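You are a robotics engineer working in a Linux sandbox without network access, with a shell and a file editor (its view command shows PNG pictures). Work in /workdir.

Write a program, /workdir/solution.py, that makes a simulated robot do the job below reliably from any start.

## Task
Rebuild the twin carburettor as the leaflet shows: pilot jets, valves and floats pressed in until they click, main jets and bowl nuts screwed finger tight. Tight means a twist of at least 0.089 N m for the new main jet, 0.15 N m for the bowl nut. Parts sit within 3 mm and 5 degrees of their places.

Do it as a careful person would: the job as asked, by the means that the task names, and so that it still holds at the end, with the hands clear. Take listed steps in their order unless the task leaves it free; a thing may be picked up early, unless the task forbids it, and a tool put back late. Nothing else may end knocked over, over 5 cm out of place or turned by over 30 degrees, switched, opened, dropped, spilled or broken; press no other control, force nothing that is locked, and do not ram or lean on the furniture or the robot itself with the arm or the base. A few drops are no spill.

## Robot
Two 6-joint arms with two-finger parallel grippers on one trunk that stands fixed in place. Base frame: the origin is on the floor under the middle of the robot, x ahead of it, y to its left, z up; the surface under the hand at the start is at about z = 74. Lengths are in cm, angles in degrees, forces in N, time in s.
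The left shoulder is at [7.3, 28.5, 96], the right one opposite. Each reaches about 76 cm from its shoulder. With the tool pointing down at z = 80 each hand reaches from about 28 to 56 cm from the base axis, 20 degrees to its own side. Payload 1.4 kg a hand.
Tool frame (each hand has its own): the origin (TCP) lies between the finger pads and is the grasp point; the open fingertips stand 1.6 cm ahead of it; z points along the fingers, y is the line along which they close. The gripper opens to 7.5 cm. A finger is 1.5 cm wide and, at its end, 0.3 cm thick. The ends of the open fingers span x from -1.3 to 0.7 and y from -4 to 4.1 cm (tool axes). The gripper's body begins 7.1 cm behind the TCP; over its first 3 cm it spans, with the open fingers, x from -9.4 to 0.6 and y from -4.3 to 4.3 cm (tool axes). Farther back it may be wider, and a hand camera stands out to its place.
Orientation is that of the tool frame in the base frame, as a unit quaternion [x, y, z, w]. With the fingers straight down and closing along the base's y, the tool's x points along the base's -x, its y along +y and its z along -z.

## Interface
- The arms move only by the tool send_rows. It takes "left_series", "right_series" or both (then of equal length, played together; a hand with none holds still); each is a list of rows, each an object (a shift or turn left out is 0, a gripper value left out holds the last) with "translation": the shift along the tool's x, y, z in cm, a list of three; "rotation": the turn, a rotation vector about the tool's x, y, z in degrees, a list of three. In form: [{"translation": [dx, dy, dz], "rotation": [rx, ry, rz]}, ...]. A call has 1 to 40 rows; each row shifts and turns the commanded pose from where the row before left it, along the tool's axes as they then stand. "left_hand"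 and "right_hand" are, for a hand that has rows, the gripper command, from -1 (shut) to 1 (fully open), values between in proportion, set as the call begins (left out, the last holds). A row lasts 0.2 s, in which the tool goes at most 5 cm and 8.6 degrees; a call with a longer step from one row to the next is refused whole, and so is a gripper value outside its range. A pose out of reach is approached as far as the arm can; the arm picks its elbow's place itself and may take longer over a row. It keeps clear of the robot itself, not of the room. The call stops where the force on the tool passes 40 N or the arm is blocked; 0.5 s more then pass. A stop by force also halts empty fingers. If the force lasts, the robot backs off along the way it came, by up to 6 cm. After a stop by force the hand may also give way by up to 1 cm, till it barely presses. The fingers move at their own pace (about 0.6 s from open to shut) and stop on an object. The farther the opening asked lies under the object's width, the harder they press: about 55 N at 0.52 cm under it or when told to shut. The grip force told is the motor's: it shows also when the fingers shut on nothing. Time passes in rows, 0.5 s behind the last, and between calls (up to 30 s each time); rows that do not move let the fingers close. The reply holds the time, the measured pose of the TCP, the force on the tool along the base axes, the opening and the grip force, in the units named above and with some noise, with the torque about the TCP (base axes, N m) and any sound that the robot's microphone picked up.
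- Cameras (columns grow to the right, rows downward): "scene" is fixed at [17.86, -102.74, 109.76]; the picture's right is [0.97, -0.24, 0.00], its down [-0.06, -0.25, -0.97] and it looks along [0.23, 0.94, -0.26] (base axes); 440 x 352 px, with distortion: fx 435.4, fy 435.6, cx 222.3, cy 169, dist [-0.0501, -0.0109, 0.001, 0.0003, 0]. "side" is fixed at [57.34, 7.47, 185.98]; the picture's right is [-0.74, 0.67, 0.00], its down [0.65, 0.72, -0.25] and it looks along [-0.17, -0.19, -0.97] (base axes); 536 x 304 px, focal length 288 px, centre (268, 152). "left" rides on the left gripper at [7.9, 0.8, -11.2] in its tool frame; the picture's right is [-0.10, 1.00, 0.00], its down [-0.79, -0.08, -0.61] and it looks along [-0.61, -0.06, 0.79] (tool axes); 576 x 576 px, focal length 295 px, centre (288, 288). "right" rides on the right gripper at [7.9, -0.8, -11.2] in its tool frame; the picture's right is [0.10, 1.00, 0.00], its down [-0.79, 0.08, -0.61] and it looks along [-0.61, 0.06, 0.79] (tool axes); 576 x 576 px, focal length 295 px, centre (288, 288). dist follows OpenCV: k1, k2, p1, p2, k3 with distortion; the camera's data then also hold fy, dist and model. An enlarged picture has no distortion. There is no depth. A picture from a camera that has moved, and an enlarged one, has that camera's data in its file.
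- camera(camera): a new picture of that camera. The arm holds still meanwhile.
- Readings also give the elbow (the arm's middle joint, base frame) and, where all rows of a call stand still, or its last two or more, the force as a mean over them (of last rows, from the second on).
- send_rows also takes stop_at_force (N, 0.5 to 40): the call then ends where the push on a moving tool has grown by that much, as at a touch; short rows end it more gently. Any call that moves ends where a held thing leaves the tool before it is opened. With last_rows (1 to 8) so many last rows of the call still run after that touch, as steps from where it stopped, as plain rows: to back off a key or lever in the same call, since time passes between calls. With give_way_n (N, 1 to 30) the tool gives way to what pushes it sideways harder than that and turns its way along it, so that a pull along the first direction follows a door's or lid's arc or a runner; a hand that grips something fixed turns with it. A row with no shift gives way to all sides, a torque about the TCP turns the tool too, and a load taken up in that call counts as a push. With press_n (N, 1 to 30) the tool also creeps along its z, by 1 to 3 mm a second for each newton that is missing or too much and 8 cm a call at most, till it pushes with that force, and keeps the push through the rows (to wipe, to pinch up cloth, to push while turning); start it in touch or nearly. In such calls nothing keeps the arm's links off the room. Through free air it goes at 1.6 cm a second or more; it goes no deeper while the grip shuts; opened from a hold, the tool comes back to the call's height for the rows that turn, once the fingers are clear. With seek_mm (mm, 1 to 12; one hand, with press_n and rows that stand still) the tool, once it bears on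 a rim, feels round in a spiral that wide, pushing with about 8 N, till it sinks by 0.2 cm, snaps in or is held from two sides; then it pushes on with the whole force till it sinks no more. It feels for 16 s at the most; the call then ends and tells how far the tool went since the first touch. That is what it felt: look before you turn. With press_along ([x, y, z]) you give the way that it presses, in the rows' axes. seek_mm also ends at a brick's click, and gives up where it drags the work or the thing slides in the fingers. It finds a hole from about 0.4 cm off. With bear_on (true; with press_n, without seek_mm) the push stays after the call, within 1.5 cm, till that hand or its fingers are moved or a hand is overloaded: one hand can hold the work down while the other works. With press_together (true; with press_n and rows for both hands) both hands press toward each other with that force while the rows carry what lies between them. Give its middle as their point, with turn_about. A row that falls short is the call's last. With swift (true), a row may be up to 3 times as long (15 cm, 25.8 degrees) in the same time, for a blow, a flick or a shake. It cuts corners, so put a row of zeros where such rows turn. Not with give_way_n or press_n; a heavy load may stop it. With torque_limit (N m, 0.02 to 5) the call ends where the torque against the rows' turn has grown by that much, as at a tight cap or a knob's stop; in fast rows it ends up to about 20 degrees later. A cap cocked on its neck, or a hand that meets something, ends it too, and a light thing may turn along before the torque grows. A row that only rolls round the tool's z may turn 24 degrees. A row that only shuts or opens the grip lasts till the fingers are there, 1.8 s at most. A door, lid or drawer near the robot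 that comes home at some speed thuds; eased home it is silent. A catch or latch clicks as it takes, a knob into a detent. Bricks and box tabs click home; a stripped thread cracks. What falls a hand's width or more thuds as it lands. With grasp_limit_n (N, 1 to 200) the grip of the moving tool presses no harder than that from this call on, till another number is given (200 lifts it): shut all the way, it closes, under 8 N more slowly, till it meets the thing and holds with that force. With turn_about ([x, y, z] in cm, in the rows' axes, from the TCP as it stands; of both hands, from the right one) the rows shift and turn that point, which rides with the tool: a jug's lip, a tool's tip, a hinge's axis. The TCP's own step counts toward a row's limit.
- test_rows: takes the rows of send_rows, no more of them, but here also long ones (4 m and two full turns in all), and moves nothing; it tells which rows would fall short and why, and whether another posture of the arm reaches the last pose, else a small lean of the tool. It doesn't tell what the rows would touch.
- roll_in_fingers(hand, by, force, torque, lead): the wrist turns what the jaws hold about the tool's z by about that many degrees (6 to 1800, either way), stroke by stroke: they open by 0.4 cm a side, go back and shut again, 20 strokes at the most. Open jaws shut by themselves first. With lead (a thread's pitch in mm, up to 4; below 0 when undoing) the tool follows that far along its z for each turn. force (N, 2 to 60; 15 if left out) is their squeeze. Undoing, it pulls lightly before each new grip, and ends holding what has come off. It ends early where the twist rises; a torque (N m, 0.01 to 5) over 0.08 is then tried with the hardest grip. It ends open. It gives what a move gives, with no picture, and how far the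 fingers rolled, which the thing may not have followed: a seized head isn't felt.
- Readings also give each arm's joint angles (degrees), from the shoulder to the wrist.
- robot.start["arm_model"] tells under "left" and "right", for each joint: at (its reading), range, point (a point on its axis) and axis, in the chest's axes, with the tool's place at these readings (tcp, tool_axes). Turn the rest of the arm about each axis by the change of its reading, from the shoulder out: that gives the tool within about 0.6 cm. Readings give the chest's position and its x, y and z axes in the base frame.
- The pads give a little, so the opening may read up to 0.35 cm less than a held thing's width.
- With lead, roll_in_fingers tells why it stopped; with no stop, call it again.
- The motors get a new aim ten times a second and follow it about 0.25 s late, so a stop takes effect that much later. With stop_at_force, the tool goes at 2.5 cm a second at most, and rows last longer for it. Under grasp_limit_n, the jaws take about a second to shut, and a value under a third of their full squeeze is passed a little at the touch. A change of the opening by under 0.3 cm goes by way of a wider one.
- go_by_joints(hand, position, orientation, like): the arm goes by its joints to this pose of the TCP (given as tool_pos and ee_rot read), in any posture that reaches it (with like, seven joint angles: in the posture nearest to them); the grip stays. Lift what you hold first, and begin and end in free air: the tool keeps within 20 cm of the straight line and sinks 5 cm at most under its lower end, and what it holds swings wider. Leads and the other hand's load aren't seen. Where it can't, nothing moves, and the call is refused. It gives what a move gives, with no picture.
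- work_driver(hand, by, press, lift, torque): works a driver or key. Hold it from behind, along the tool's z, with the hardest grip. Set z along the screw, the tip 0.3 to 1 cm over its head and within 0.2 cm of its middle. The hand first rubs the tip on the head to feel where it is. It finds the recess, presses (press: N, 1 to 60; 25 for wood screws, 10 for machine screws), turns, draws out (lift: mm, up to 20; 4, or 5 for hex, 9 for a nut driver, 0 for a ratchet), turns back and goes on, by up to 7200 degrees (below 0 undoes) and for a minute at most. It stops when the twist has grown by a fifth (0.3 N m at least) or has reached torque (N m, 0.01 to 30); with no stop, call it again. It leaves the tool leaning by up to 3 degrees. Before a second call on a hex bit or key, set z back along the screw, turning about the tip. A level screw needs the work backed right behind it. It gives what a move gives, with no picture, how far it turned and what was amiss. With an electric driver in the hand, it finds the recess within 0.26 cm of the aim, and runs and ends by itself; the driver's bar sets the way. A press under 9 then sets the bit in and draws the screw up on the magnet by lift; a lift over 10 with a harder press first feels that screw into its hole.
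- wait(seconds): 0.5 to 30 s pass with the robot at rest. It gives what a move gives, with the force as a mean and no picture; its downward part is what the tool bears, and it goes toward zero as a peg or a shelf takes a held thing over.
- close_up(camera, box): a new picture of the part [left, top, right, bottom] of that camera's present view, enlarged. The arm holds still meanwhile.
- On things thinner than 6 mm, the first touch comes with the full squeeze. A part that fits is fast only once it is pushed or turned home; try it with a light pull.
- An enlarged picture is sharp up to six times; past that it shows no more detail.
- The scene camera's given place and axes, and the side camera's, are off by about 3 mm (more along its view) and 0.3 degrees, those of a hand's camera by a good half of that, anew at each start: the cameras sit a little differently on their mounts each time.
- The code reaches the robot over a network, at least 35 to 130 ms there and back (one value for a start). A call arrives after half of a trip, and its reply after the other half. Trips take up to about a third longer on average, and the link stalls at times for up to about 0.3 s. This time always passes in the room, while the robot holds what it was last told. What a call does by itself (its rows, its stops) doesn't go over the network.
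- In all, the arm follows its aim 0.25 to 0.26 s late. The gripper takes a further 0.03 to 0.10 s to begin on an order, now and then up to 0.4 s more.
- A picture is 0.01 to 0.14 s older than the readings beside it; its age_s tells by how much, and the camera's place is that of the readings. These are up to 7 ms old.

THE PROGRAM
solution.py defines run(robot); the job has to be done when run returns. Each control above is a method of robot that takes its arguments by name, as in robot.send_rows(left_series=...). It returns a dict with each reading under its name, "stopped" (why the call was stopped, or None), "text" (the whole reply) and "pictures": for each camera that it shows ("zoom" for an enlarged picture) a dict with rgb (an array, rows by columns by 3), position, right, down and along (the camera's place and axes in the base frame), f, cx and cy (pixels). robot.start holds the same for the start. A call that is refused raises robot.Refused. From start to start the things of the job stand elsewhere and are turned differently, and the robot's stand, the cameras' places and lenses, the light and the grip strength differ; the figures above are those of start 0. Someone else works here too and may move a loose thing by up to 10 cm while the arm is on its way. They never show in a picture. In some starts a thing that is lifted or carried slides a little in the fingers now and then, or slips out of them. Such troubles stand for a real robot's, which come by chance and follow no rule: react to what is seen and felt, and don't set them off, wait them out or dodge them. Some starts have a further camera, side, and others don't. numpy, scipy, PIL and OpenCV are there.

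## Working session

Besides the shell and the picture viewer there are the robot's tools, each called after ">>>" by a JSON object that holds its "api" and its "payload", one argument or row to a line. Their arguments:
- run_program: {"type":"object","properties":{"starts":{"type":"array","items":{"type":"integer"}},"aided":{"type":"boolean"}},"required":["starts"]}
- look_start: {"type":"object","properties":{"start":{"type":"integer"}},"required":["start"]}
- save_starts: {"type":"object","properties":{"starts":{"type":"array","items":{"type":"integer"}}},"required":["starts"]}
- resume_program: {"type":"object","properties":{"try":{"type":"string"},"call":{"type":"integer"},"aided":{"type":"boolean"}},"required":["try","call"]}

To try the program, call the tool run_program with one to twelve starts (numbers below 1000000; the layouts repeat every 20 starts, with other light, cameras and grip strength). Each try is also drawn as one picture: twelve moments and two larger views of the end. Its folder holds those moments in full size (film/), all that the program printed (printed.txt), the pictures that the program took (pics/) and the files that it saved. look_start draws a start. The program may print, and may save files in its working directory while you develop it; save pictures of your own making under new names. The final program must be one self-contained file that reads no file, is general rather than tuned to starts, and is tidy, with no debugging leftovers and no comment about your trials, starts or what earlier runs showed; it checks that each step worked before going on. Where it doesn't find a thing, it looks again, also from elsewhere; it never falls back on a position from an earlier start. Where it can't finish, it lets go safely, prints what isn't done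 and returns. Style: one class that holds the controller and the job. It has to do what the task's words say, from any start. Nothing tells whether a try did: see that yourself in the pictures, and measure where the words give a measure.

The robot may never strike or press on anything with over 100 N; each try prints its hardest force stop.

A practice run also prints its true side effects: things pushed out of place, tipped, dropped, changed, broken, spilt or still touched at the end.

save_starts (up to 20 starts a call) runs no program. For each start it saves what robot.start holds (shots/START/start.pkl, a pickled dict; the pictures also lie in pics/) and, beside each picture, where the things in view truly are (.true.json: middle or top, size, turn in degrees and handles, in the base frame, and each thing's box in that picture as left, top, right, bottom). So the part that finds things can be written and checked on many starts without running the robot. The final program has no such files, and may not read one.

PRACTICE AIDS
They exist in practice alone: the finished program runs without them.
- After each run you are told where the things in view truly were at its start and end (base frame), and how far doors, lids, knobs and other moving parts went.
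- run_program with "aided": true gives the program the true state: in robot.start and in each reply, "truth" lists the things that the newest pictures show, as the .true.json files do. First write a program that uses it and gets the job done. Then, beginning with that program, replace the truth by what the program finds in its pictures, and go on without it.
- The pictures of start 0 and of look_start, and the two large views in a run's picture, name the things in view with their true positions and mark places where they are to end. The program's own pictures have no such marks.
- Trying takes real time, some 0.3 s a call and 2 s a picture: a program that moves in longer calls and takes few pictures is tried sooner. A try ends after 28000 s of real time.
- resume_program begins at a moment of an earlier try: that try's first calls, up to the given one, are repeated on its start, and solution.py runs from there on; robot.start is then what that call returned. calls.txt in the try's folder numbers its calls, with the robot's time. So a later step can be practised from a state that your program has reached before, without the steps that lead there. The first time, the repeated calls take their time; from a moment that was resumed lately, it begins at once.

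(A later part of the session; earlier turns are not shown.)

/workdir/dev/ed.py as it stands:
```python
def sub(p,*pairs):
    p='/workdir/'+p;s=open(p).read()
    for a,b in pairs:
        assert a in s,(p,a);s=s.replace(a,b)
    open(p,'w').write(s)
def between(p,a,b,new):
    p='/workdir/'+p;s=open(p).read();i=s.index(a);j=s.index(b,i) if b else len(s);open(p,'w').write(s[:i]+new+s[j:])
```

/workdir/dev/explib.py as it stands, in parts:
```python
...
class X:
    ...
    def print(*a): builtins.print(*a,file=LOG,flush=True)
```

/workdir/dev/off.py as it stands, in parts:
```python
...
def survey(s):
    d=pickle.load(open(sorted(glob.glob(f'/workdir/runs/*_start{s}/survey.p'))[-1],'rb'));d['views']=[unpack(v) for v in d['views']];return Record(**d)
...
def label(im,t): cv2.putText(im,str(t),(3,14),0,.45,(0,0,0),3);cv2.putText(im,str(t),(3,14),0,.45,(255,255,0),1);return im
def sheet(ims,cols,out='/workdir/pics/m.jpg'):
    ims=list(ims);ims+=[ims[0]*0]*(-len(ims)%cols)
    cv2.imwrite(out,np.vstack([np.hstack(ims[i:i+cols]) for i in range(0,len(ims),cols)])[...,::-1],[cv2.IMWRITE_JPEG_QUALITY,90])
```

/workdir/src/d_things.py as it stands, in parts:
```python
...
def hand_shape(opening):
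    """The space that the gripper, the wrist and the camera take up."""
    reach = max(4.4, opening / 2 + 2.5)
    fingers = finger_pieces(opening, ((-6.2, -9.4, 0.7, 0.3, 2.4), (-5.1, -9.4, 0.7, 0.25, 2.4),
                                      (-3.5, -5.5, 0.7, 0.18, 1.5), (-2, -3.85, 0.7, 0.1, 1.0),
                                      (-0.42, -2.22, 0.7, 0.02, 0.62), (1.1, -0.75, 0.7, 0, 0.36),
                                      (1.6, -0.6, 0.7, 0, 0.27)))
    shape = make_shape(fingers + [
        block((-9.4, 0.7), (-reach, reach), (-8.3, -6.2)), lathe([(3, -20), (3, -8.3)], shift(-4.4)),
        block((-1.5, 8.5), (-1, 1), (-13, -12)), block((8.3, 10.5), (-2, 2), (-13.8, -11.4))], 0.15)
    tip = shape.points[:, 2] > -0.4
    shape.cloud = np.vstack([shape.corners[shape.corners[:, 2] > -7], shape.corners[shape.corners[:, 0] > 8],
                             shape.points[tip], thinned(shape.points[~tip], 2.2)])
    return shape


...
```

```bash
cd /workdir && grep -E "TOUCH|===|Trace|Error" runs/021_start7/log.txt; echo ------; cut -c1-170 runs/021_start13/log.txt
```

```text
52 t98 === pitch 0 30 0.5
61 t112 TOUCH 0 [ 3.06 -0.01  0.3 ] [-0.68 -0.49  0.02]
62 t114 === pitch -10 0 0.5
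73 t125 TOUCH -10 [ 3.   -0.14  0.37] [ 0.26 -0.22  2.  ]
74 t127 === pitch -20 0 0.5
82 t136 TOUCH -20 [ 3.02 -0.04  0.46] [ 0.34 -0.28  1.56]
83 t138 === pitch -30 0 0.5
94 t149 TOUCH -30 [ 2.96 -0.02  0.55] [ 0.24 -1.21  1.84]
95 t151 === pitch 15 30 0.5
105 t162 TOUCH 15 [ 2.86 -0.14  0.39] [-0.25 -0.03  1.57]
106 t164 === pitch 30 30 0.5
115 t174 TOUCH 30 [ 2.92 -0.13  0.46] [0.72 0.64 2.07]
116 t175 === pitch 45 70 0.5
127 t188 TOUCH 45 [ 3.05 -0.05  0.49] [-0.3  -0.42  2.  ]
------
52 t97 SAVED survey
52 t97 ===== emulsion tube 0 [np.float64(5.1), np.float64(5.7)]
52 t97 left room 0.5 0.13 q [-15.  18.  43.  30.   0. -15.] [-29.  39. -16.  67.   0. -82.] cpu 0.64
54 t104 locate [ 1.07 -0.05  0.  ] [-0.08  0.06  0.  ] share 0.65 len 21.7
59 t108 locate [ 0.05  0.   -0.02] [-0.02 -0.03 -0.  ] share 0.57 len 21.7
62 t111 shut 1.0 28.9 [-0.04 -0.03  0.07 -0.13  0.29  0.13]
65 t117 held [-0.04 -0.07  0.09] [ 0.94  0.32 -0.06] share 0.68 len 14.8
66 t117 carb [ 0.02 -0.16  0.05] [-0.1  -0.01 -0.08] share 0.65 len 146.8
68 t118 carb [ 0.02 -0.01 -0.06] [-0.05  0.02 -0.01] share 0.65 len 112.3
69 t119 hover [0.02 0.01] h 2.63 tilt 0.1 F [-1.4  1.2  0.4] T [0.02, -0.03, -0.02] op 1.00
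70 t120 down [-0.03  0.03] h 2.08 tilt 0.3 F [ 0.1 -0.3  0.3] T [-0.02, 0.01, 0.01] op 1.00
71 t122 bear [-0.02  0.05] h 1.47 tilt 0.9 F [0.  0.2 0.5] T [0.01, 0.03, 0.03] op 1.00
71 t122 SAVED tube0
72 t124 low [-0.09 -0.04] h 0.02 tilt 0.6 F [-0.1 -0.2  2.1] T [0.01, 0.0, -0.05] op 1.00
73 t126 low [-0.09 -0.01] h -0.03 tilt 0.3 F [ 0.7 -0.1  4.1] T [-0.02, 0.01, -0.01] op 1.00
76 t130 rose 2.76 1.4
77 t130 carb [-0.12 -0.07  0.08] [ 0.06 -0.   -0.12] share 0.65 len 134.8
78 t130 locate [ 0.06  0.17 -0.05] [-0.3  -0.16  0.  ] share 0.67 len 17.3
78 t130 SEATED [ -0.08   0.03   0.03   0.14  -0.42 -79.52]
78 t130 truth [([42.0, 4.7, 85.7], [84.1, 87.3], -167.0, 0), ([27.9, -40.3, 75.6], [74.0, 77.2], -113.0, 0)]
78 t130 ===== float valve 0 [np.float64(5.5), np.float64(9.9)]
78 t130 left room 0.36 0.13 q [ 1. 25. 38. 27. -0. 78.] [-29.  46. -24.  68.  -0. -71.] cpu 0.93
80 t136 locate [1.11 0.12 0.15] [ 0.29 -0.   -0.  ] share 0.71 len 14.8
83 t139 locate [ 0.03 -0.05 -0.07] [ 0.02 -0.03  0.  ] share 0.71 len 16.2
87 t143 shut 0.84 35.9 [-0.    0.05  0.04 -0.03  0.05 -0.18]
90 t150 held [-0.05 -0.05 -0.03] [-0.31 -0.74 -0.03] share 0.62 len 10.2
91 t150 carb [ 0.13  0.1  -0.07] [-0.08 -0.01  0.17] share 0.67 len 126.4
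94 t152 carb [-0.02  0.01  0.02] [ 0.03 -0.07 -0.07] share 0.66 len 100.2
98 t156 hover [-0.04 -0.05] h 0.87 tilt 0.1 F [ 1.1 -0.8  0.2] T [0.02, -0.01, 0.02] op 0.84
99 t157 down [-0.02 -0.04] h 0.80 tilt 0.1 F [ 0.5 -0.3  0.4] T [-0.01, 0.0, -0.03] op 0.84
100 t159 bear [-0. -0.] h 0.58 tilt 0.4 F [-0.9 -0.   1.8] T [0.01, -0.01, -0.03] op 0.84
100 t159 SAVED alve0
101 t161 press 4 [-0.   -0.03] h 0.45 tilt 0.7 F [-1.4  0.4  5.2] T [0.01, 0.01, -0.03] op 0.84
102 t163 press 7 [ 0.03 -0.01] h 0.27 tilt 0.8 F [ 0.4 -0.7  8.2] T [0.04, 0.04, -0.03] op 0.84
103 t165 press 10 [0.02 0.  ] h 0.10 tilt 0.6 F [-1.   0.2  9.7] T [0.0, 0.07, -0.02] op 0.84
   # 104 send_rows None ['heard: snap']
104 t167 press 13 [ 0.06 -0.01] h -0.34 tilt 0.2 F [-0.3 -0.1 11.9] T [0.0, 0.01, 0.01] op 0.84
108 t173 rose 2.64 1.04
109 t173 carb [-0.04 -0.09 -0.01] [ 0.14  0.17 -0.14] share 0.65 len 138.8
110 t173 locate [0.01 0.06 0.05] [-0.22 -0.15 -0.  ] share 0.69 len 11.4
110 t173 SEATED [ 0.02  0.   -0.04  0.   -1.09 39.47]
110 t173 truth [([43.7, 4.8, 84.8], [84.0, 85.7], -48.0, 1), ([30.7, -29.6, 75.7], [74.8, 76.5], -83.0, 0)]
110 t173 ===== main jet 0 [np.float64(5.9), np.float64(7.2)]
110 t173 left room 0.2 0.17 q [-23.   6.  57.  27.  -0.  66.] [-41.  35. -11.  66.   0. 106.] cpu 0.15
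112 t179 locate [ 1.02 -0.01  0.13] [-0.02  0.31 -0.15] share 0.74 len 10.6
116 t182 locate [ 0.06 -0.03 -0.01] [-0.21  0.28 -0.92] share 0.71 len 11.8
120 t186 shut 0.8 37.3 [0.03 0.   0.05 0.24 0.1  0.15]
123 t191 held [-0.03 -0.03  0.14] [ 0.04 -0.41 -0.33] share 0.62 len 6.7
124 t191 carb [0.02 0.1  0.01] [0.03 0.11 0.11] share 0.65 len 144.0
127 t193 carb [ 0.03  0.   -0.01] [ 0.02 -0.1   0.09] share 0.62 len 93.8
131 t197 hover [-0.03 -0.04] h 0.78 tilt 0.2 F [ 0.6 -0.2  0. ] T [0.02, -0.03, 0.03] op 0.80
132 t198 down [-0.04 -0.09] h 0.70 tilt 0.0 F [-1.   0.9  0.1] T [0.0, -0.01, 0.01] op 0.80
133 t200 bear [-0.05  0.03] h 0.24 tilt 0.1 F [-0.2 -0.   1.6] T [-0.03, 0.0, -0.02] op 0.80
133 t200 SAVED jet0
134 t201 low [-0.11  0.04] h 0.28 tilt 0.1 F [0.  1.2 1.3] T [-0.02, -0.02, 0.0] op 0.80
135 t203 low [0.02 0.06] h 0.21 tilt 0.2 F [-0.4  0.5  3.7] T [-0.02, 0.0, 0.01] op 0.80
137 t205 stroke 10 9.91 False [0.1  0.17] h 0.25 tilt 0.3 F [ 0.3 -0.9  3.6] T [-0.01, 0.16, 0.03] op 0.80
143 t220 locate [-0.02 -0.03  0.08] [-0.06 -0.45  0.11] share 0.68 len 11.8
147 t223 locate [-0.01  0.    0.  ] [-0.06 -0.34  0.31] share 0.69 len 11.9
151 t227 shut 0.8 42.4 [-0.08  0.    0.36  0.2   0.23  0.01]
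153 t236 stroke 180 179.7 False [-0.01  0.04] h 0.33 tilt 0.1 F [0.9 0.  2.1] T [-0.07, 0.08, 0.01] op 0.80
158 t244 locate [-0.02 -0.03 -0.02] [ 0.03  0.44 -0.24] share 0.69 len 11.9
160 t246 locate [0.   0.   0.05] [0.08 0.37 0.3 ] share 0.67 len 11.9
164 t250 shut 0.8 42.7 [-0.11  0.    0.21 -0.3   0.05 -0.08]
166 t259 stroke 180 179.38 False [-0.09  0.05] h 0.24 tilt 0.5 F [ 1.  -0.5  2.7] T [0.0, 0.06, 0.02] op 0.80
172 t273 locate [-0.02 -0.02 -0.03] [-0.05 -0.41 -0.33] share 0.69 len 11.8
174 t274 locate [-0.02 -0.03 -0.02] [-0.12 -0.31  0.41] share 0.71 len 11.8
177 t277 shut 0.8 43.1 [-0.05  0.   -0.    0.14  0.05  0.07]
179 t286 stroke 180 179.7 False [-0.04  0.01] h 0.23 tilt 0.3 F [ 0.5 -0.7  3.6] T [-0.06, 0.0, -0.01] op 0.80
184 t295 locate [-0.03 -0.02 -0.06] [ 0.02  0.44 -0.46] share 0.68 len 11.9
187 t298 locate [-0.02 -0.09  0.03] [0.12 0.28 0.36] share 0.70 len 12.0
190 t301 shut 0.8 42.6 [-0.05  0.    0.    0.05  0.03 -0.09]
192 t310 stroke 185 184.44 False [-0.07  0.05] h -0.05 tilt 0.5 F [0.7 0.  1.6] T [-0.07, -0.04, 0.0] op 0.80
197 t318 locate [-0.03 -0.02  0.09] [-0.13 -0.37  0.15] share 0.71 len 11.9
200 t321 locate [0.01 0.   0.04] [-0.22 -0.27  0.17] share 0.68 len 11.8
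203 t324 shut 0.8 42.6 [-0.01  0.    0.01 -0.14 -0.05 -0.18]
205 t332 stroke 180 179.69 False [0.01 0.05] h -0.01 tilt 0.2 F [ 2.1 -1.3  3.2] T [-0.02, 0.19, 0.03] op 0.80
210 t341 locate [-0.05 -0.03  0.04] [-0.01  0.31 -0.12] share 0.68 len 11.8
212 t342 locate [ 0.02 -0.01 -0.01] [0.17 0.26 0.45] share 0.72 len 12.0
215 t346 shut 0.8 42.9 [ 0.05  0.   -0.1   0.05 -0.03  0.01]
   # 217 send_rows stopped in row 20 (left hand): the torque grew by the amount asked; the commanded pose is now the measured one ['stopped in row 20 (left hand): the tor
217 t353 stroke 180 92.72 True [ 0.04 -0.08] h 0.04 tilt 0.9 F [-3.9  3.  -0.1] T [-0.1, -0.19, -0.01] op 0.80
222 t363 locate [ 0.04 -0.03 -0.04] [-0.18 -0.29 -0.05] share 0.65 len 11.8
224 t364 locate [-0.04 -0.01  0.04] [-0.29 -0.01  0.55] share 0.67 len 11.8
228 t368 shut 0.8 43.1 [-0.03  0.05 -0.15  0.37  0.09  0.04]
   # 230 send_rows stopped in row 3 (left hand): the torque grew by the amount asked; the commanded pose is now the measured one ['stopped in row 3 (left hand): the torqu
230 t370 stroke 195 3.52 True [-0.04 -0.05] h 0.17 tilt 0.6 F [ 0.2 -0.9  0.4] T [0.0, -0.01, 0.0] op 0.80
234 t373 carb [ 0.   -0.03  0.02] [-0.23 -0.15  0.14] share 0.64 len 134.0
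235 t373 locate [-0.03  0.02 -0.13] [-0.04 -0.1  -0.78] share 0.65 len 11.8
235 t373 SEATED [ 0.03 -0.02  0.03 -0.35 -0.51 12.93]
235 t373 truth [([42.0, 4.7, 87.4], [86.7, 88.2], -74.0, 0), ([25.0, -24.5, 77.5], [76.8, 78.3], -85.0, 0)]
237 t375 locate [0.05 0.02 0.04] [-0.13  0.27  0.21] share 0.65 len 11.8
243 t381 shut 0.8 53.3 [-0.02  0.03  0.04  0.01 -0.18 -0.  ]
244 t382 OVER 4 lag 1.7 [ 0.08 -0.02] h 0.01 tilt 0.5 F [-1.7  0.5  0.8] T [0.02, 0.03, 0.1] op 0.80
245 t383 OVER 8 lag 1.8 [0.08 0.01] h 0.02 tilt 0.9 F [-2.   0.4  1. ] T [-0.01, 0.09, 0.1] op 0.80
246 t384 OVER 12 lag 1.9 [ 0.03 -0.02] h 0.03 tilt 1.0 F [-1.4  0.   0.9] T [0.07, 0.09, 0.13] op 0.80
247 t386 OVER 16 lag 1.8 [ 0.01 -0.04] h 0.02 tilt 1.2 F [-1.8  0.6  1.2] T [-0.04, 0.01, 0.14] op 0.80
248 t387 OVER 20 lag 2.1 [ 0.02 -0.02] h 0.02 tilt 1.0 F [-1.2  0.1  1.9] T [0.07, 0.13, 0.16] op 0.80
249 t388 OVER 24 lag 2.3 [ 0.04 -0.01] h 0.02 tilt 0.9 F [-2.3  0.9  1.1] T [0.16, -0.06, 0.18] op 0.80
250 t389 OVER 28 lag 2.4 [ 0.02 -0.07] h 0.06 tilt 0.9 F [-1.8  0.1  0.9] T [0.13, 0.08, 0.3] op 0.80
251 t390 OVER 32 lag 2.7 [ 0.01 -0.05] h 0.02 tilt 0.9 F [-1.4  0.1  1.1] T [0.12, 0.01, 0.27] op 0.80
252 t392 OVER 36 lag 2.8 [ 0.02 -0.02] h 0.00 tilt 0.7 F [-1.3  0.6  1.2] T [0.03, 0.04, 0.29] op 0.80
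253 t393 OVER 40 lag 2.8 [ 0.02 -0.02] h -0.00 tilt 1.0 F [-2.4  0.1  1.2] T [0.06, 0.0, 0.31] op 0.80
254 t394 OVER 44 lag 3.2 [ 0.03 -0.04] h 0.01 tilt 1.0 F [ 0.9 -1.5  3.2] T [0.16, 0.03, 0.31] op 0.80
255 t395 OVER 48 lag 3.2 [ 0.03 -0.05] h 0.03 tilt 0.9 F [-0.8 -0.3  1.7] T [0.13, 0.06, 0.29] op 0.80
256 t397 OVER 52 lag 2.9 [ 0.02 -0.03] h 0.01 tilt 0.8 F [-2.5  0.4  1.3] T [0.04, 0.03, 0.25] op 0.80
257 t398 OVER 56 lag 2.7 [ 0.01 -0.04] h 0.01 tilt 0.7 F [-0.8 -0.1  2. ] T [-0.02, 0.02, 0.27] op 0.84
258 t399 OVER 60 lag 2.5 [ 0.04 -0.04] h 0.01 tilt 0.7 F [ 0.5 -1.2  2.7] T [0.06, 0.0, 0.26] op 0.84
259 t401 OVER 64 lag 2.3 [ 0.01 -0.05] h -0.01 tilt 0.8 F [ 0.1 -0.8  2.5] T [-0.06, -0.19, 0.22] op 0.88
260 t402 OVER 68 lag 2.4 [ 0.04 -0.06] h 0.03 tilt 0.6 F [-0.2 -0.6  2. ] T [0.08, 0.06, 0.19] op 0.88
261 t403 OVER 72 lag 2.1 [ 0.05 -0.06] h 0.00 tilt 0.6 F [-0.1 -0.2  1.8] T [0.09, 0.13, 0.2] op 0.88
262 t404 OVER 76 lag 1.8 [ 0.06 -0.06] h 0.04 tilt 0.5 F [ 0.3 -0.9  2.7] T [0.08, 0.21, 0.12] op 0.88
263 t405 OVER 80 lag 1.6 [ 0.08 -0.03] h 0.00 tilt 0.4 F [-0.6 -0.2  2.1] T [-0.06, -0.09, 0.1] op 0.88
264 t407 OVER 84 lag 1.5 [ 0.08 -0.04] h 0.00 tilt 0.4 F [-0.2  0.3  1.7] T [0.01, -0.01, 0.09] op 0.88
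265 t408 OVER 88 lag 1.3 [ 0.11 -0.01] h 0.01 tilt 0.2 F [ 0.7 -0.9  2.8] T [0.03, -0.08, 0.01] op 0.84
266 t409 OVER 92 lag 0.9 [ 0.09 -0.05] h 0.02 tilt 0.3 F [-0.4 -0.2  1.2] T [-0.13, -0.2, 0.01] op 0.80
267 t410 OVER 96 lag 0.7 [ 0.08 -0.04] h 0.01 tilt 0.4 F [ 0.1 -0.3  2.1] T [-0.02, -0.1, 0.01] op 0.80
268 t412 OVER 100 lag 0.7 [ 0.08 -0.06] h 0.01 tilt 0.5 F [ 0.  -0.8  2.6] T [-0.03, -0.07, 0.0] op 0.80
272 t415 locate [-0.09  0.04  0.03] [-0.06  0.01 -3.04] share 0.75 len 11.8
272 t415 truth [([42.0, 4.7, 87.4], [86.7, 88.2], -117.0, 0), ([25.0, -24.5, 77.5], [76.8, 78.3], -85.0, 0)]
272 t415 truth [([42.2, -0.8, 80.2], [74.0, 86.4], -88.0, 0)]
```

```bash
cd /workdir && grep -vE " (locate|carb) " runs/021_start18/log.txt | cut -c1-150
```

```text
52 t99 SAVED survey
52 t99 ===== gasket 1 [np.float64(11.5), np.float64(10.2)]
52 t99 right room 0.83 -0.0 q [-15.  44.   4.  43.   0. -15.] [ 19.  39. -11.  62.  -0.  16.] cpu 0.05
63 t114 shut 6.56 7.1 [-0.   -0.01 -0.04  0.15 -0.06 -0.15]
66 t119 held [-0.11  0.01 -0.1 ] [-0.06 -0.26 -0.12] share 0.67 len 70.0
73 t124 hover [-0.09  0.02] h 1.24 tilt 0.3 F [-0.4 -0.1 -1. ] T [-0.03, -0.01, 0.03] op 6.56
74 t125 down [-0.04  0.03] h 1.21 tilt 0.0 F [-0.6  0.2 -0.2] T [-0.03, -0.05, -0.02] op 6.56
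75 t127 bear [ 0.04 -0.  ] h 0.54 tilt 0.1 F [-0.1  0.1 -0.2] T [0.0, 0.0, -0.01] op 6.56
75 t127 SAVED sket1
76 t128 low [0.04 0.05] h 0.50 tilt 0.2 F [-0.5 -0.4 -0.5] T [-0.03, 0.0, -0.02] op 6.56
79 t132 rose 2.74 7.46
81 t132 SEATED [ 0.01  0.01 -0.02 -0.11  0.06 -0.13]
81 t132 truth [([43.3, 8.5, 75.9], [75.8, 76.0], -91.0, 0), ([42.8, -16.4, 84.9], [84.8, 85.0], -87.0, 0)]
81 t132 ===== bowl 1 [np.float64(8.4), np.float64(2.0)]
81 t132 right room 1.48 1.5 q [-1. 40.  8. 42.  0. -1.] [ 19.  38. -13.  65.  -0.  16.] cpu 0.03
92 t145 shut 5.54 27.3 [-0.   -0.11 -0.03 -0.04 -0.04  0.02]
95 t149 held [-0.01  0.    0.13] [-2.85  0.2   0.02] share 0.57 len 100.4
102 t156 hover [-0.11  0.06] h 1.06 tilt 0.1 F [ 3.2  1.5 -1. ] T [0.01, -0.01, 0.02] op 5.54
103 t157 down [-0.12  0.06] h 1.00 tilt 0.1 F [-0.3 -0.7 -1.7] T [0.02, 0.0, 0.03] op 5.54
104 t159 bear [-0.02  0.07] h 0.54 tilt 0.1 F [ 0.2 -0.4 -0.2] T [0.0, 0.03, 0.0] op 5.54
106 t160 held [ 0.   -0.01 -0.08] [ 2.89  0.01 -0.07] share 0.54 len 100.1
113 t166 hover [0.   0.01] h 1.11 tilt 0.1 F [ 2.8  0.9 -1.4] T [-0.03, 0.03, -0.03] op 5.54
114 t167 down [-0.06 -0.01] h 0.73 tilt 0.1 F [ 1.  -0.6 -0.8] T [-0.03, 0.01, 0.01] op 5.54
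115 t169 bear [ 0.04 -0.06] h 0.51 tilt 0.2 F [ 0.3  0.1 -0.4] T [0.04, 0.02, 0.0] op 5.54
117 t170 held [-0.    0.01  0.08] [-2.84  0.02  0.08] share 0.58 len 100.4
123 t175 hover [-0.11 -0.  ] h 1.26 tilt 0.2 F [ 0.2  0.6 -1.2] T [-0.03, 0.01, -0.03] op 5.54
124 t176 down [-0.09  0.14] h 0.81 tilt 0.4 F [ 2.3 -0.1 -0.5] T [0.01, 0.0, -0.01] op 5.54
125 t178 bear [-0.12  0.02] h 0.12 tilt 0.3 F [-0.4 -0.2  0.1] T [0.0, 0.04, -0.03] op 5.54
125 t178 SAVED bowl1
126 t179 low [-0.12  0.02] h 0.14 tilt 0.3 F [1.  0.1 1.9] T [0.0, 0.11, 0.02] op 5.54
127 t181 low [-0.09  0.05] h 0.03 tilt 0.3 F [ 1.6 -0.3  4.2] T [-0.05, 0.21, 0.01] op 5.54
130 t185 rose 2.5 6.36
132 t185 SEATED [-0.04 -0.07  0.1   1.54  0.41  0.07]
132 t185 truth [([46.8, 20.2, 76.5], [74.8, 78.3], -58.0, 0), ([42.7, -16.4, 86.7], [85.0, 88.5], -87.0, 0)]
132 t185 ===== bowl nut 1 [np.float64(18.5)]
132 t185 right room 0.2 -0.02 q [ 68.  45.  12. -11.  25. -23.] [ 16.  -2.  48.  -4.  13. -11.] cpu 0.06
145 t204 shut 1.61 27.6 [ 0.04  0.07 -0.1  -0.    0.24 -0.03]
148 t210 held [0.1  0.1  0.06] [-0.18 -0.77  0.91] share 0.69 len 33.4
156 t215 hover [-0.1   0.06] h 2.85 tilt 0.5 F [-0.6 -0.5 -0.6] T [0.04, -0.01, 0.02] op 1.61
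157 t216 down [ 0.15 -0.1 ] h 2.78 tilt 0.2 F [-1.3  0.8 -0.5] T [0.0, 0.02, 0.01] op 1.61
158 t220 bear [-0.16  0.02] h 2.14 tilt 0.3 F [ 0.8  0.6 -0.3] T [0.07, -0.05, -0.03] op 1.61
158 t220 SAVED nut1
159 t221 low [-0.02 -0.1 ] h 0.48 tilt 0.1 F [ 2.7  1.4 -0.1] T [0.03, 0.22, -0.03] op 1.61
160 t224 low [-0.08 -0.07] h 0.39 tilt 0.0 F [-0.8 -0.3  2.8] T [0.06, 0.02, 0.02] op 1.61
162 t230 stroke 100 99.95 False [ 0.1  -0.24] h 0.34 tilt 0.9 F [-1.1 -2.6  0.1] T [0.04, -0.07, 0.04] op 1.61
174 t247 shut 1.58 43.7 [ 0.    0.    0.01 -0.36  0.15 -0.3 ]
176 t256 stroke 195 194.76 False [-0.03 -0.15] h 0.32 tilt 1.0 F [2.  1.  2.6] T [-0.02, 0.03, 0.07] op 1.58
189 t277 shut 1.61 42.9 [-0.01 -0.02  0.14  0.15  0.19  0.04]
191 t286 stroke 195 194.06 False [-0.09 -0.08] h 0.20 tilt 1.1 F [-1.   0.7  1.1] T [0.01, -0.22, 0.01] op 1.61
202 t305 shut 1.58 45.0 [-0.02 -0.04  0.02  0.08 -0.09 -0.19]
204 t314 stroke 180 179.75 False [-0.02 -0.14] h 0.16 tilt 0.4 F [2.2 1.7 3.4] T [-0.13, 0.18, 0.02] op 1.58
215 t333 shut 1.58 41.5 [ 0.02  0.04 -0.06  0.23 -0.24 -0.14]
217 t342 stroke 180 179.7 False [ 0.09 -0.11] h 0.08 tilt 0.6 F [-0.5  0.8  4.1] T [-0.16, -0.15, 0.08] op 1.58
229 t362 shut 1.58 40.8 [-0.02 -0.03 -0.06 -0.21  0.07  0.  ]
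231 t371 stroke 180 179.69 False [ 0.05 -0.13] h -0.07 tilt 0.6 F [0.4 0.4 3.4] T [-0.04, 0.03, 0.04] op 1.58
245 t392 shut 1.58 44.4 [-0.   -0.    0.18 -0.1   0.11  0.02]
   # 247 send_rows stopped in row 14 (right hand): the torque grew by the amount asked; the commanded pose is now the measured one ['stopped in row 14
247 t397 stroke 180 65.29 True [-0.23 -0.08] h 0.15 tilt 0.7 F [-0.1 -0.6  0.6] T [-0.08, 0.08, -0.04] op 1.58
258 t411 shut 1.58 42.4 [ 0.07  0.   -0.12  0.14 -0.39  0.16]
   # 260 send_rows stopped in row 3 (right hand): the torque grew by the amount asked; the commanded pose is now the measured one ['stopped in row 3 (
260 t413 stroke 195 2.25 True [-0.21  0.15] h -0.04 tilt 0.6 F [0.8 0.7 2.2] T [0.02, -0.07, -0.01] op 1.58
265 t416 SEATED [   0.01    0.01    0.14    0.29   -0.3  -136.55]
265 t416 truth [([42.8, -16.4, 87.7], [85.8, 89.7], 136.0, 0)]
273 t424 shut 1.58 56.4 [ 0.1   0.   -0.05  0.07 -0.16  0.24]
274 t425 OVER 4 lag 1.9 [0.03 0.03] h 0.07 tilt 0.9 F [-2.7 -1.6  1.5] T [0.09, -0.17, 0.22] op 1.58
275 t426 OVER 8 lag 2.4 [-0.05  0.06] h 0.06 tilt 0.9 F [-2.  -1.   2.1] T [0.0, 0.09, 0.3] op 1.58
276 t428 OVER 12 lag 3.2 [0.01 0.07] h 0.07 tilt 1.1 F [-0.9 -1.4  2. ] T [0.01, 0.23, 0.42] op 1.58
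277 t429 OVER 16 lag 3.6 [-0.04  0.1 ] h 0.05 tilt 1.2 F [-2.6 -2.2  2.3] T [0.06, -0.02, 0.56] op 1.58
278 t430 OVER 20 lag 4.4 [-0.07  0.11] h 0.07 tilt 1.4 F [-2.1 -2.   2.1] T [0.01, 0.17, 0.63] op 1.58
279 t432 OVER 24 lag 5.1 [-0.08  0.11] h 0.06 tilt 1.4 F [-0.6 -1.6  2.2] T [0.05, 0.16, 0.74] op 1.61
280 t433 OVER 28 lag 5.7 [-0.11  0.15] h 0.07 tilt 1.7 F [-0.9 -1.8  1.6] T [0.08, 0.19, 0.77] op 1.63
281 t434 OVER 32 lag 6.1 [-0.11  0.15] h 0.05 tilt 1.7 F [-1.6 -2.   1.7] T [0.1, 0.07, 0.82] op 1.65
282 t435 OVER 36 lag 5.6 [-0.14  0.13] h 0.04 tilt 1.7 F [-0.2 -0.9  2.9] T [0.05, 0.21, 0.75] op 1.69
283 t437 OVER 40 lag 5.7 [-0.1   0.15] h 0.04 tilt 1.7 F [-1.3 -1.9  1.8] T [0.02, 0.1, 0.74] op 1.74
284 t438 OVER 44 lag 5.2 [-0.14  0.15] h 0.04 tilt 1.5 F [-1.2 -1.5  1.6] T [-0.01, 0.05, 0.61] op 1.78
285 t439 OVER 48 lag 4.6 [-0.11  0.17] h 0.04 tilt 1.5 F [-1.9 -1.4  1.8] T [-0.01, 0.05, 0.58] op 1.80
286 t440 OVER 52 lag 4.3 [-0.14  0.17] h 0.05 tilt 1.5 F [-1.1 -1.5  1.6] T [0.04, 0.08, 0.5] op 1.80
287 t442 OVER 56 lag 3.9 [-0.19  0.15] h 0.05 tilt 1.2 F [ 0.  -1.5  2.3] T [0.03, 0.06, 0.45] op 1.80
288 t443 OVER 60 lag 3.3 [-0.13  0.13] h 0.02 tilt 0.9 F [-0.6 -0.5  2.3] T [-0.01, 0.14, 0.39] op 1.80
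289 t444 OVER 64 lag 2.6 [-0.1   0.14] h 0.05 tilt 1.0 F [-1.9 -1.   2. ] T [-0.03, 0.04, 0.27] op 1.78
290 t445 OVER 68 lag 2.2 [-0.15  0.13] h 0.04 tilt 0.8 F [-1.7 -0.8  1.9] T [0.01, 0.03, 0.25] op 1.76
291 t447 OVER 72 lag 1.5 [-0.1   0.14] h 0.05 tilt 0.6 F [-1.5 -0.3  1.8] T [-0.03, -0.01, 0.12] op 1.69
292 t448 OVER 76 lag 1.0 [-0.14  0.15] h 0.04 tilt 0.8 F [-1.4 -0.7  2.3] T [-0.02, -0.06, -0.02] op 1.63
293 t449 OVER 80 lag 1.2 [-0.11  0.14] h 0.03 tilt 0.3 F [-0.2 -0.5  3.9] T [-0.02, 0.02, 0.01] op 1.61
294 t450 OVER 84 lag 2.9 [-0.13  0.14] h 0.04 tilt 0.7 F [-0.9 -0.7  3. ] T [0.02, -0.07, 0.3] op 1.58
295 t452 OVER 88 lag 5.1 [-0.14  0.12] h 0.02 tilt 0.7 F [-2.2 -1.   2. ] T [0.02, -0.01, 0.64] op 1.58
296 t453 OVER 92 lag 6.8 [-0.15  0.11] h 0.03 tilt 0.8 F [-1.9 -1.   1.7] T [-0.01, 0.02, 0.88] op 1.61
297 t454 OVER 96 lag 6.7 [-0.16  0.1 ] h 0.02 tilt 0.9 F [-3.1 -0.8  1.2] T [-0.05, -0.1, 0.82] op 1.65
298 t456 OVER 100 lag 6.0 [-0.09  0.11] h 0.03 tilt 0.6 F [-1.4  0.1  1.7] T [-0.03, -0.01, 0.79] op 1.72
302 t460 truth [([42.8, -16.4, 87.7], [85.8, 89.7], 114.0, 0)]
302 t460 truth [([42.5, -10.9, 80.2], [74.0, 86.4], -87.0, 0)]
```

```bash
cd /workdir && head -75 runs/021_start6/log.txt | cut -c1-150; grep -E "stroke|Trace|Error|Setback" runs/021_start6/log.txt | cut -c1-110
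```

```text
52 t95 SAVED survey
52 t95 ===== emulsion tube 1 [np.float64(6.9), np.float64(6.3)]
52 t95 right room 1.5 0.07 q [ 4. 41.  9. 44.  9. 65.] [  7.  52. -36.  71.   9. 109.] cpu 0.54
54 t101 locate [ 0.82 -0.17  0.02] [-0.03  0.1   0.  ] share 0.66 len 20.9
57 t103 locate [-0.05  0.2   0.03] [ 0.03 -0.06 -0.  ] share 0.66 len 20.8
63 t108 shut 1.01 30.4 [ 0.08 -0.    0.01  0.2   0.02 -0.16]
66 t114 held [-0.05 -0.7   0.14] [  2.33 -21.34   0.41] share 0.56 len 10.8
67 t114 carb [ 0.1  -0.04 -0.04] [-0.03 -0.01 -0.15] share 0.69 len 151.2
70 t116 carb [-0.05 -0.02  0.03] [ 0.18  0.14 -0.  ] share 0.70 len 63.6
72 t118 hover [0.02 0.03] h 2.44 tilt 0.3 F [-0.1  0.1  0.3] T [0.0, 0.03, 0.01] op 1.01
73 t119 down [-0.03 -0.02] h 2.34 tilt 0.4 F [ 0.2  0.5 -0.4] T [0.0, -0.01, -0.01] op 1.01
74 t121 bear [ 0.2  -0.38] h 1.24 tilt 1.1 F [-1.2  1.   0.4] T [0.01, 0.01, 0.02] op 1.01
74 t121 SAVED tube1
75 t123 low [-0.24 -0.21] h 0.27 tilt 1.3 F [-0.5  0.9  0.8] T [0.01, 0.0, -0.01] op 1.01
76 t126 low [-0.05 -0.12] h 0.03 tilt 0.3 F [-1.1  0.8  3.6] T [0.04, 0.0, 0.01] op 1.01
79 t130 rose 2.22 1.41
80 t130 carb [ 0.06 -0.11 -0.  ] [-0.1  -0.07 -0.08] share 0.67 len 104.6
81 t130 locate [-0.16 -0.25 -0.04] [-0.04 -0.13 -0.  ] share 0.31 len 15.4
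81 t130 SEATED [-0.19  0.13  0.24 -0.01  0.49 -9.86]
81 t130 truth [([39.5, 2.1, 74.5], [73.6, 75.4], 155.0, 86), ([55.7, -16.1, 85.7], [84.1, 87.3], -99.0, 1)]
81 t130 ===== float valve 1 [np.float64(18.8), np.float64(12.1)]
81 t130 right room 1.01 -0.01 q [-23.  52. -12.  55. -20. 103.] [ 15.  57. -44.  59.  -9.  26.] cpu 0.59
83 t135 locate [ 0.94 -0.1   0.01] [0.47 0.17 0.  ] share 0.72 len 16.8
88 t139 locate [-0.02 -0.02 -0.05] [-0.05  0.03 -0.  ] share 0.69 len 17.9
94 t145 shut 0.86 40.5 [-0.01  0.03 -0.08 -0.04 -0.06 -0.1 ]
97 t152 held [ 0.13 -0.03  0.08] [ 0.1   0.13 -0.  ] share 0.71 len 13.1
98 t152 carb [-0.13  0.13 -0.08] [-0.02 -0.09  0.11] share 0.68 len 112.3
101 t154 carb [-0.05  0.05  0.03] [-0.03 -0.02 -0.05] share 0.69 len 81.0
102 t155 hover [-0.01  0.  ] h 0.95 tilt 0.1 F [3.7 0.4 0.6] T [0.0, 0.01, 0.01] op 0.86
103 t156 down [ 0.02 -0.05] h 0.71 tilt 0.1 F [2.1 0.5 1.2] T [-0.01, 0.01, 0.03] op 0.86
104 t159 bear [-0.04 -0.06] h 0.61 tilt 0.4 F [ 2.2 -0.   3.8] T [-0.01, 0.0, 0.0] op 0.86
104 t159 SAVED alve1
105 t161 press 4 [-0.03 -0.05] h 0.48 tilt 0.3 F [-0.8 -0.8  5.4] T [0.0, -0.01, -0.02] op 0.86
106 t163 press 7 [-0.06 -0.08] h 0.30 tilt 0.6 F [-1.2 -0.6  7.7] T [-0.03, -0.03, 0.02] op 0.86
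107 t165 press 10 [-0.1 -0.1] h 0.13 tilt 0.6 F [ 0.3 -0.1 11. ] T [0.0, -0.02, 0.03] op 0.86
   # 108 send_rows None ['heard: snap']
108 t167 press 13 [-0.15 -0.14] h -0.30 tilt 0.7 F [-0.  -0.1 12.4] T [-0.01, -0.1, 0.04] op 0.86
112 t174 rose 2.76 1.16
113 t174 carb [ 0.07 -0.07 -0.01] [ 0.   -0.01 -0.03] share 0.72 len 124.4
114 t174 locate [0. 0. 0.] [0. 0. 0.] share 0.00 len 0.0
114 t174 SEATED [  0.06  -0.02  -0.06   0.64  -0.7  -21.04]
114 t174 truth [([48.2, 15.5, 75.7], [74.8, 76.5], 95.0, 0), ([57.1, -17.0, 84.8], [84.0, 85.7], -116.0, 1)]
114 t174 ===== main jet 1 [np.float64(17.9), np.float64(17.1)]
114 t174 right room 0.05 -0.08 q [ -3.  22.  34.  33. -20.  87.] [ 14.  49. -36.  57.   4. -13.] cpu 0.11
116 t180 locate [ 0.82 -0.03  0.07] [ 0.08 -0.01  0.38] share 0.78 len 11.3
121 t185 locate [0.01 0.04 0.02] [0.22 0.13 0.25] share 0.88 len 11.3
127 t190 shut 0.8 37.4 [ 0.02 -0.   -0.08  0.01  0.08 -0.05]
130 t197 held [0.2  0.08 0.02] [-2.02 -1.62 -1.73] share 0.76 len 7.0
131 t197 carb [-0.08  0.   -0.01] [-0.01  0.1   0.16] share 0.69 len 185.8
134 t200 carb [ 0.03 -0.06  0.01] [-0.01 -0.07 -0.07] share 0.70 len 117.4
137 t202 hover [ 0.05 -0.  ] h 0.81 tilt 0.2 F [ 0.   0.  -0.6] T [0.02, -0.01, 0.02] op 0.80
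138 t203 down [-0.06 -0.02] h 0.26 tilt 0.1 F [ 1.1  1.  -1.4] T [-0.05, -0.06, -0.01] op 0.80
139 t205 bear [-0.08 -0.01] h 0.23 tilt 0.4 F [1.2 0.8 1.2] T [-0.05, -0.03, 0.0] op 0.80
139 t205 SAVED jet1
140 t206 low [-0.05 -0.01] h 0.28 tilt 0.4 F [1.4 0.9 0.2] T [-0.01, 0.0, 0.03] op 0.80
141 t209 low [-0.09 -0.08] h 0.22 tilt 0.1 F [1.2 0.7 3.3] T [-0.04, 0.09, 0.02] op 0.80
143 t214 stroke 90 89.62 False [ 0.04 -0.01] h 0.22 tilt 0.5 F [-1.9 -1.4 -1.3] T [0.01, 0.05, 0.05] op 0.80
148 t221 locate [-0.03 -0.11  0.03] [ 0.04 -0.28  1.88] share 0.81 len 9.9
150 t222 locate [ 0.01  0.   -0.05] [0.16 0.25 0.35] share 0.80 len 11.4
154 t226 shut 0.78 44.8 [ 0.01 -0.01  0.27 -0.06 -0.16 -0.35]
156 t228 stroke 10 10.04 False [-0.28 -0.1 ] h 0.15 tilt 0.3 F [4.  2.2 1.9] T [-0.02, 0.01, 0.0] op 0.78
161 t232 locate [-0.03 -0.1   0.08] [-0.08  0.02  0.73] share 0.79 len 11.8
163 t234 locate [-0.02  0.04  0.06] [-0.06 -0.09  0.02] share 0.78 len 11.8
167 t237 shut 0.78 41.2 [ 0.   -0.    0.12  0.32 -0.08 -0.2 ]
169 t242 stroke 70 69.9 False [-0.02 -0.07] h 0.20 tilt 0.6 F [-2.7  0.2  0.3] T [-0.05, -0.1, 0.06] op 0.78
174 t248 locate [-0.04 -0.07  0.01] [ 0.09 -0.06 -0.03] share 0.87 len 11.6
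177 t250 locate [-0.02 -0.07  0.06] [-0.03 -0.18  0.2 ] share 0.77 len 12.0
179 t252 shut 0.78 45.3 [-0.04  0.   -0.04 -0.01 -0.04  0.23]
181 t257 stroke 90 89.82 False [-0.04 -0.02] h 0.27 tilt 0.8 F [2.9 1.1 1.3] T [-0.02, 0.02, 0.04] op 0.78
186 t265 locate [ 0.03 -0.17  0.01] [-0.15 -0.08  0.03] share 0.79 len 11.9
189 t267 locate [-0.01  0.02 -0.04] [-0.06  0.08 -0.06] share 0.77 len 12.0
191 t269 shut 0.78 41.2 [-0.    0.    0.   -0.08  0.21 -0.15]
193 t272 stroke 40 39.96 False [-0.17 -0.1 ] h 0.01 tilt 0.8 F [0.8 0.4 1.5] T [-0.08, -0.08, 0.02] op 0.78
198 t276 locate [-0.09 -0.02  0.12] [0.09 0.03 0.3 ] share 0.77 len 11.1
200 t278 locate [-0.05 -0.05  0.04] [-0.02 -0.15  0.22] share 0.77 len 12.2
143 t214 stroke 90 89.62 False [ 0.04 -0.01] h 0.22 tilt 0.5 F [-1.9 -1.4 -1.3] T [0.01, 0.05, 0.05] op 0.80
156 t228 stroke 10 10.04 False [-0.28 -0.1 ] h 0.15 tilt 0.3 F [4.  2.2 1.9] T [-0.02, 0.01, 0.0] op 0.78
169 t242 stroke 70 69.9 False [-0.02 -0.07] h 0.20 tilt 0.6 F [-2.7  0.2  0.3] T [-0.05, -0.1, 0.06] op 0.78
181 t257 stroke 90 89.82 False [-0.04 -0.02] h 0.27 tilt 0.8 F [2.9 1.1 1.3] T [-0.02, 0.02, 0.04] op 0.78
193 t272 stroke 40 39.96 False [-0.17 -0.1 ] h 0.01 tilt 0.8 F [0.8 0.4 1.5] T [-0.08, -0.08, 0.02] op 0.78
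205 t284 stroke 55 54.69 False [-0.2  -0.08] h -0.00 tilt 0.5 F [-0.8 -0.5  1.5] T [-0.02, 0.03, -0.01] op 0.7
219 t301 stroke 85 84.94 False [-0.08  0.01] h 0.42 tilt 0.6 F [-1.8 -0.6  0.9] T [0.04, 0.01, 0.0] op 0.78
231 t319 stroke 120 119.87 False [-0.02 -0.04] h 0.28 tilt 0.7 F [-2.9 -1.5  0. ] T [0.03, 0.0, 0.03] op 0.78
246 t336 stroke 25 24.84 False [-0.29 -0.17] h 0.11 tilt 0.9 F [4.3 0.4 3.8] T [-0.1, 0.16, 0.04] op 0.78
260 t352 stroke 85 84.62 False [-0.16  0.03] h 0.15 tilt 0.4 F [-1.6 -1.1  0.2] T [0.03, 0.02, 0.01] op 0.78
274 t365 stroke 10 9.85 False [-0.11 -0.06] h 0.04 tilt 0.2 F [-0.7  0.   1.7] T [-0.01, 0.08, 0.02] op 0.78
289 t381 stroke 25 24.94 False [-0.29 -0.07] h 0.03 tilt 0.4 F [2.6 1.1 3.3] T [-0.02, 0.04, 0.03] op 0.78
303 t396 stroke 100 99.89 False [-0.09  0.  ] h 0.45 tilt 0.3 F [-2.1 -0.6 -0.4] T [0.05, -0.1, 0.05] op 0.78
316 t416 stroke 120 119.9 False [-0.02  0.  ] h 0.45 tilt 0.8 F [2.7 1.  2.5] T [-0.03, -0.01, -0.01] op 0.78
328 t429 stroke 10 9.84 False [-0.18 -0.05] h -0.03 tilt 0.4 F [ 0.  -0.1  0.1] T [-0.04, 0.0, 0.02] op 0.78
342 t446 stroke 110 109.68 False [-0.1   0.02] h 0.32 tilt 0.5 F [-1.2 -1.4  0.3] T [0.01, 0.02, 0.03] op 0.78
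354 t462 stroke 55 43.91 True [-0.18  0.01] h 0.06 tilt 0.4 F [ 0.9  0.1 -0.4] T [0.02, 0.01, -0.04] op 0.78
369 t477 stroke 70 0.92 True [-0.19 -0.03] h 0.27 tilt 0.4 F [ 0.6 -0.6 -0.4] T [0.08, -0.01, 0.02] op 0.80
```

```bash
cd /workdir
python - <<'E'
import sys;sys.path.insert(0,'dev')
from ed import *
sub('src/d_things.py',("(1.1, -0.75, 0.7, 0, 0.36),\n                                      (1.6, -0.6, 0.7, 0, 0.27)","(1.1, -0.8, 0.7, 0, 0.36),\n                                      (1.6, -0.38, 0.63, 0, 0.27)"))
E
rm -f pics/m.jpg; python - <<'E'
exec(open('/workdir/dev/off.py').read())
S=survey(19)
sheet([label(cv2.resize(v.rgb[::-1,::-1],(250,250),interpolation=cv2.INTER_AREA),i) for i,v in enumerate(S.views)],8)
print(S.__dict__.keys()); print(type(S.truth)); 
T=S.truth if isinstance(S.truth,list) else list(S.truth.values())
for t in T: print(t)
E
```

```text
dict_keys(['views', 'arms', 'truth'])
<class 'list'>
{'name': 'twin carburettor', 'centre': [47.7, -5.4, 80.2], 'size': [22.4, 12.4, 12.4], 'yaw': 52.0, 'tilt': 0, 'foot_top_z': [74.0, 86.4]}
{'name': 'emulsion tube', 'centre': [49.0, 34.4, 75.6], 'size': [1.1, 1.1, 3.2], 'yaw': -159.0, 'tilt': 0, 'foot_top_z': [74.0, 77.2]}
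{'name': 'bowl gasket', 'centre': [57.8, 14.0, 75.9], 'size': [6.6, 10.4, 0.2], 'yaw': -90.0, 'tilt': 0, 'foot_top_z': [75.8, 76.0]}
{'name': 'carburettor bowl', 'centre': [61.5, 29.8, 76.4], 'size': [6.6, 10.4, 3.5], 'yaw': 153.0, 'tilt': 8, 'foot_top_z': [73.8, 79.0]}
{'name': 'emulsion tube', 'centre': [41.7, -18.9, 74.5], 'size': [1.1, 1.1, 3.2], 'yaw': -157.0, 'tilt': 86, 'foot_top_z': [73.7, 75.3]}
{'name': 'bowl gasket', 'centre': [57.8, -36.0, 75.9], 'size': [6.6, 10.4, 0.2], 'yaw': -90.0, 'tilt': 0, 'foot_top_z': [75.8, 76.0]}
{'name': 'carburettor bowl', 'centre': [48.2, -25.0, 76.5], 'size': [6.6, 10.4, 3.5], 'yaw': 179.0, 'tilt': 0, 'foot_top_z': [74.8, 78.3]}
{'name': 'new main jet', 'centre': [42.2, 21.2, 77.5], 'size': [1.0, 0.9, 1.5], 'yaw': -90.0, 'tilt': 0, 'foot_top_z': [76.8, 78.3]}
{'name': 'new pilot jet', 'centre': [51.0, 29.7, 74.8], 'size': [0.8, 0.8, 2.2], 'yaw': -18.0, 'tilt': 110, 'foot_top_z': [73.9, 75.6]}
{'name': 'float valve', 'centre': [44.7, 30.0, 74.5], 'size': [1.0, 1.0, 1.7], 'yaw': 62.0, 'tilt': 90, 'foot_top_z': [73.9, 75.1]}
{'name': 'carburettor float', 'centre': [48.1, 24.0, 76.0], 'size': [4.7, 5.9, 2.4], 'yaw': -90.0, 'tilt': 0, 'foot_top_z': [74.8, 77.1]}
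{'name': 'bowl nut', 'centre': [48.3, 18.1, 76.7], 'size': [2.5, 2.5, 3.9], 'yaw': -139.0, 'tilt': 0, 'foot_top_z': [74.8, 78.7]}
{'name': 'new main jet', 'centre': [42.2, -28.8, 77.5], 'size': [1.0, 0.9, 1.5], 'yaw': -90.0, 'tilt': 0, 'foot_top_z': [76.8, 78.3]}
{'name': 'new pilot jet', 'centre': [37.6, -35.2, 75.1], 'size': [0.8, 0.8, 2.2], 'yaw': 154.0, 'tilt': 0, 'foot_top_z': [74.0, 76.2]}
{'name': 'float valve', 'centre': [54.0, -41.7, 74.9], 'size': [1.0, 1.0, 1.7], 'yaw': 175.0, 'tilt': 0, 'foot_top_z': [74.0, 75.7]}
{'name': 'carburettor float', 'centre': [42.5, -48.2, 75.2], 'size': [4.7, 5.9, 2.4], 'yaw': 88.0, 'tilt': 0, 'foot_top_z': [74.0, 76.3]}
```

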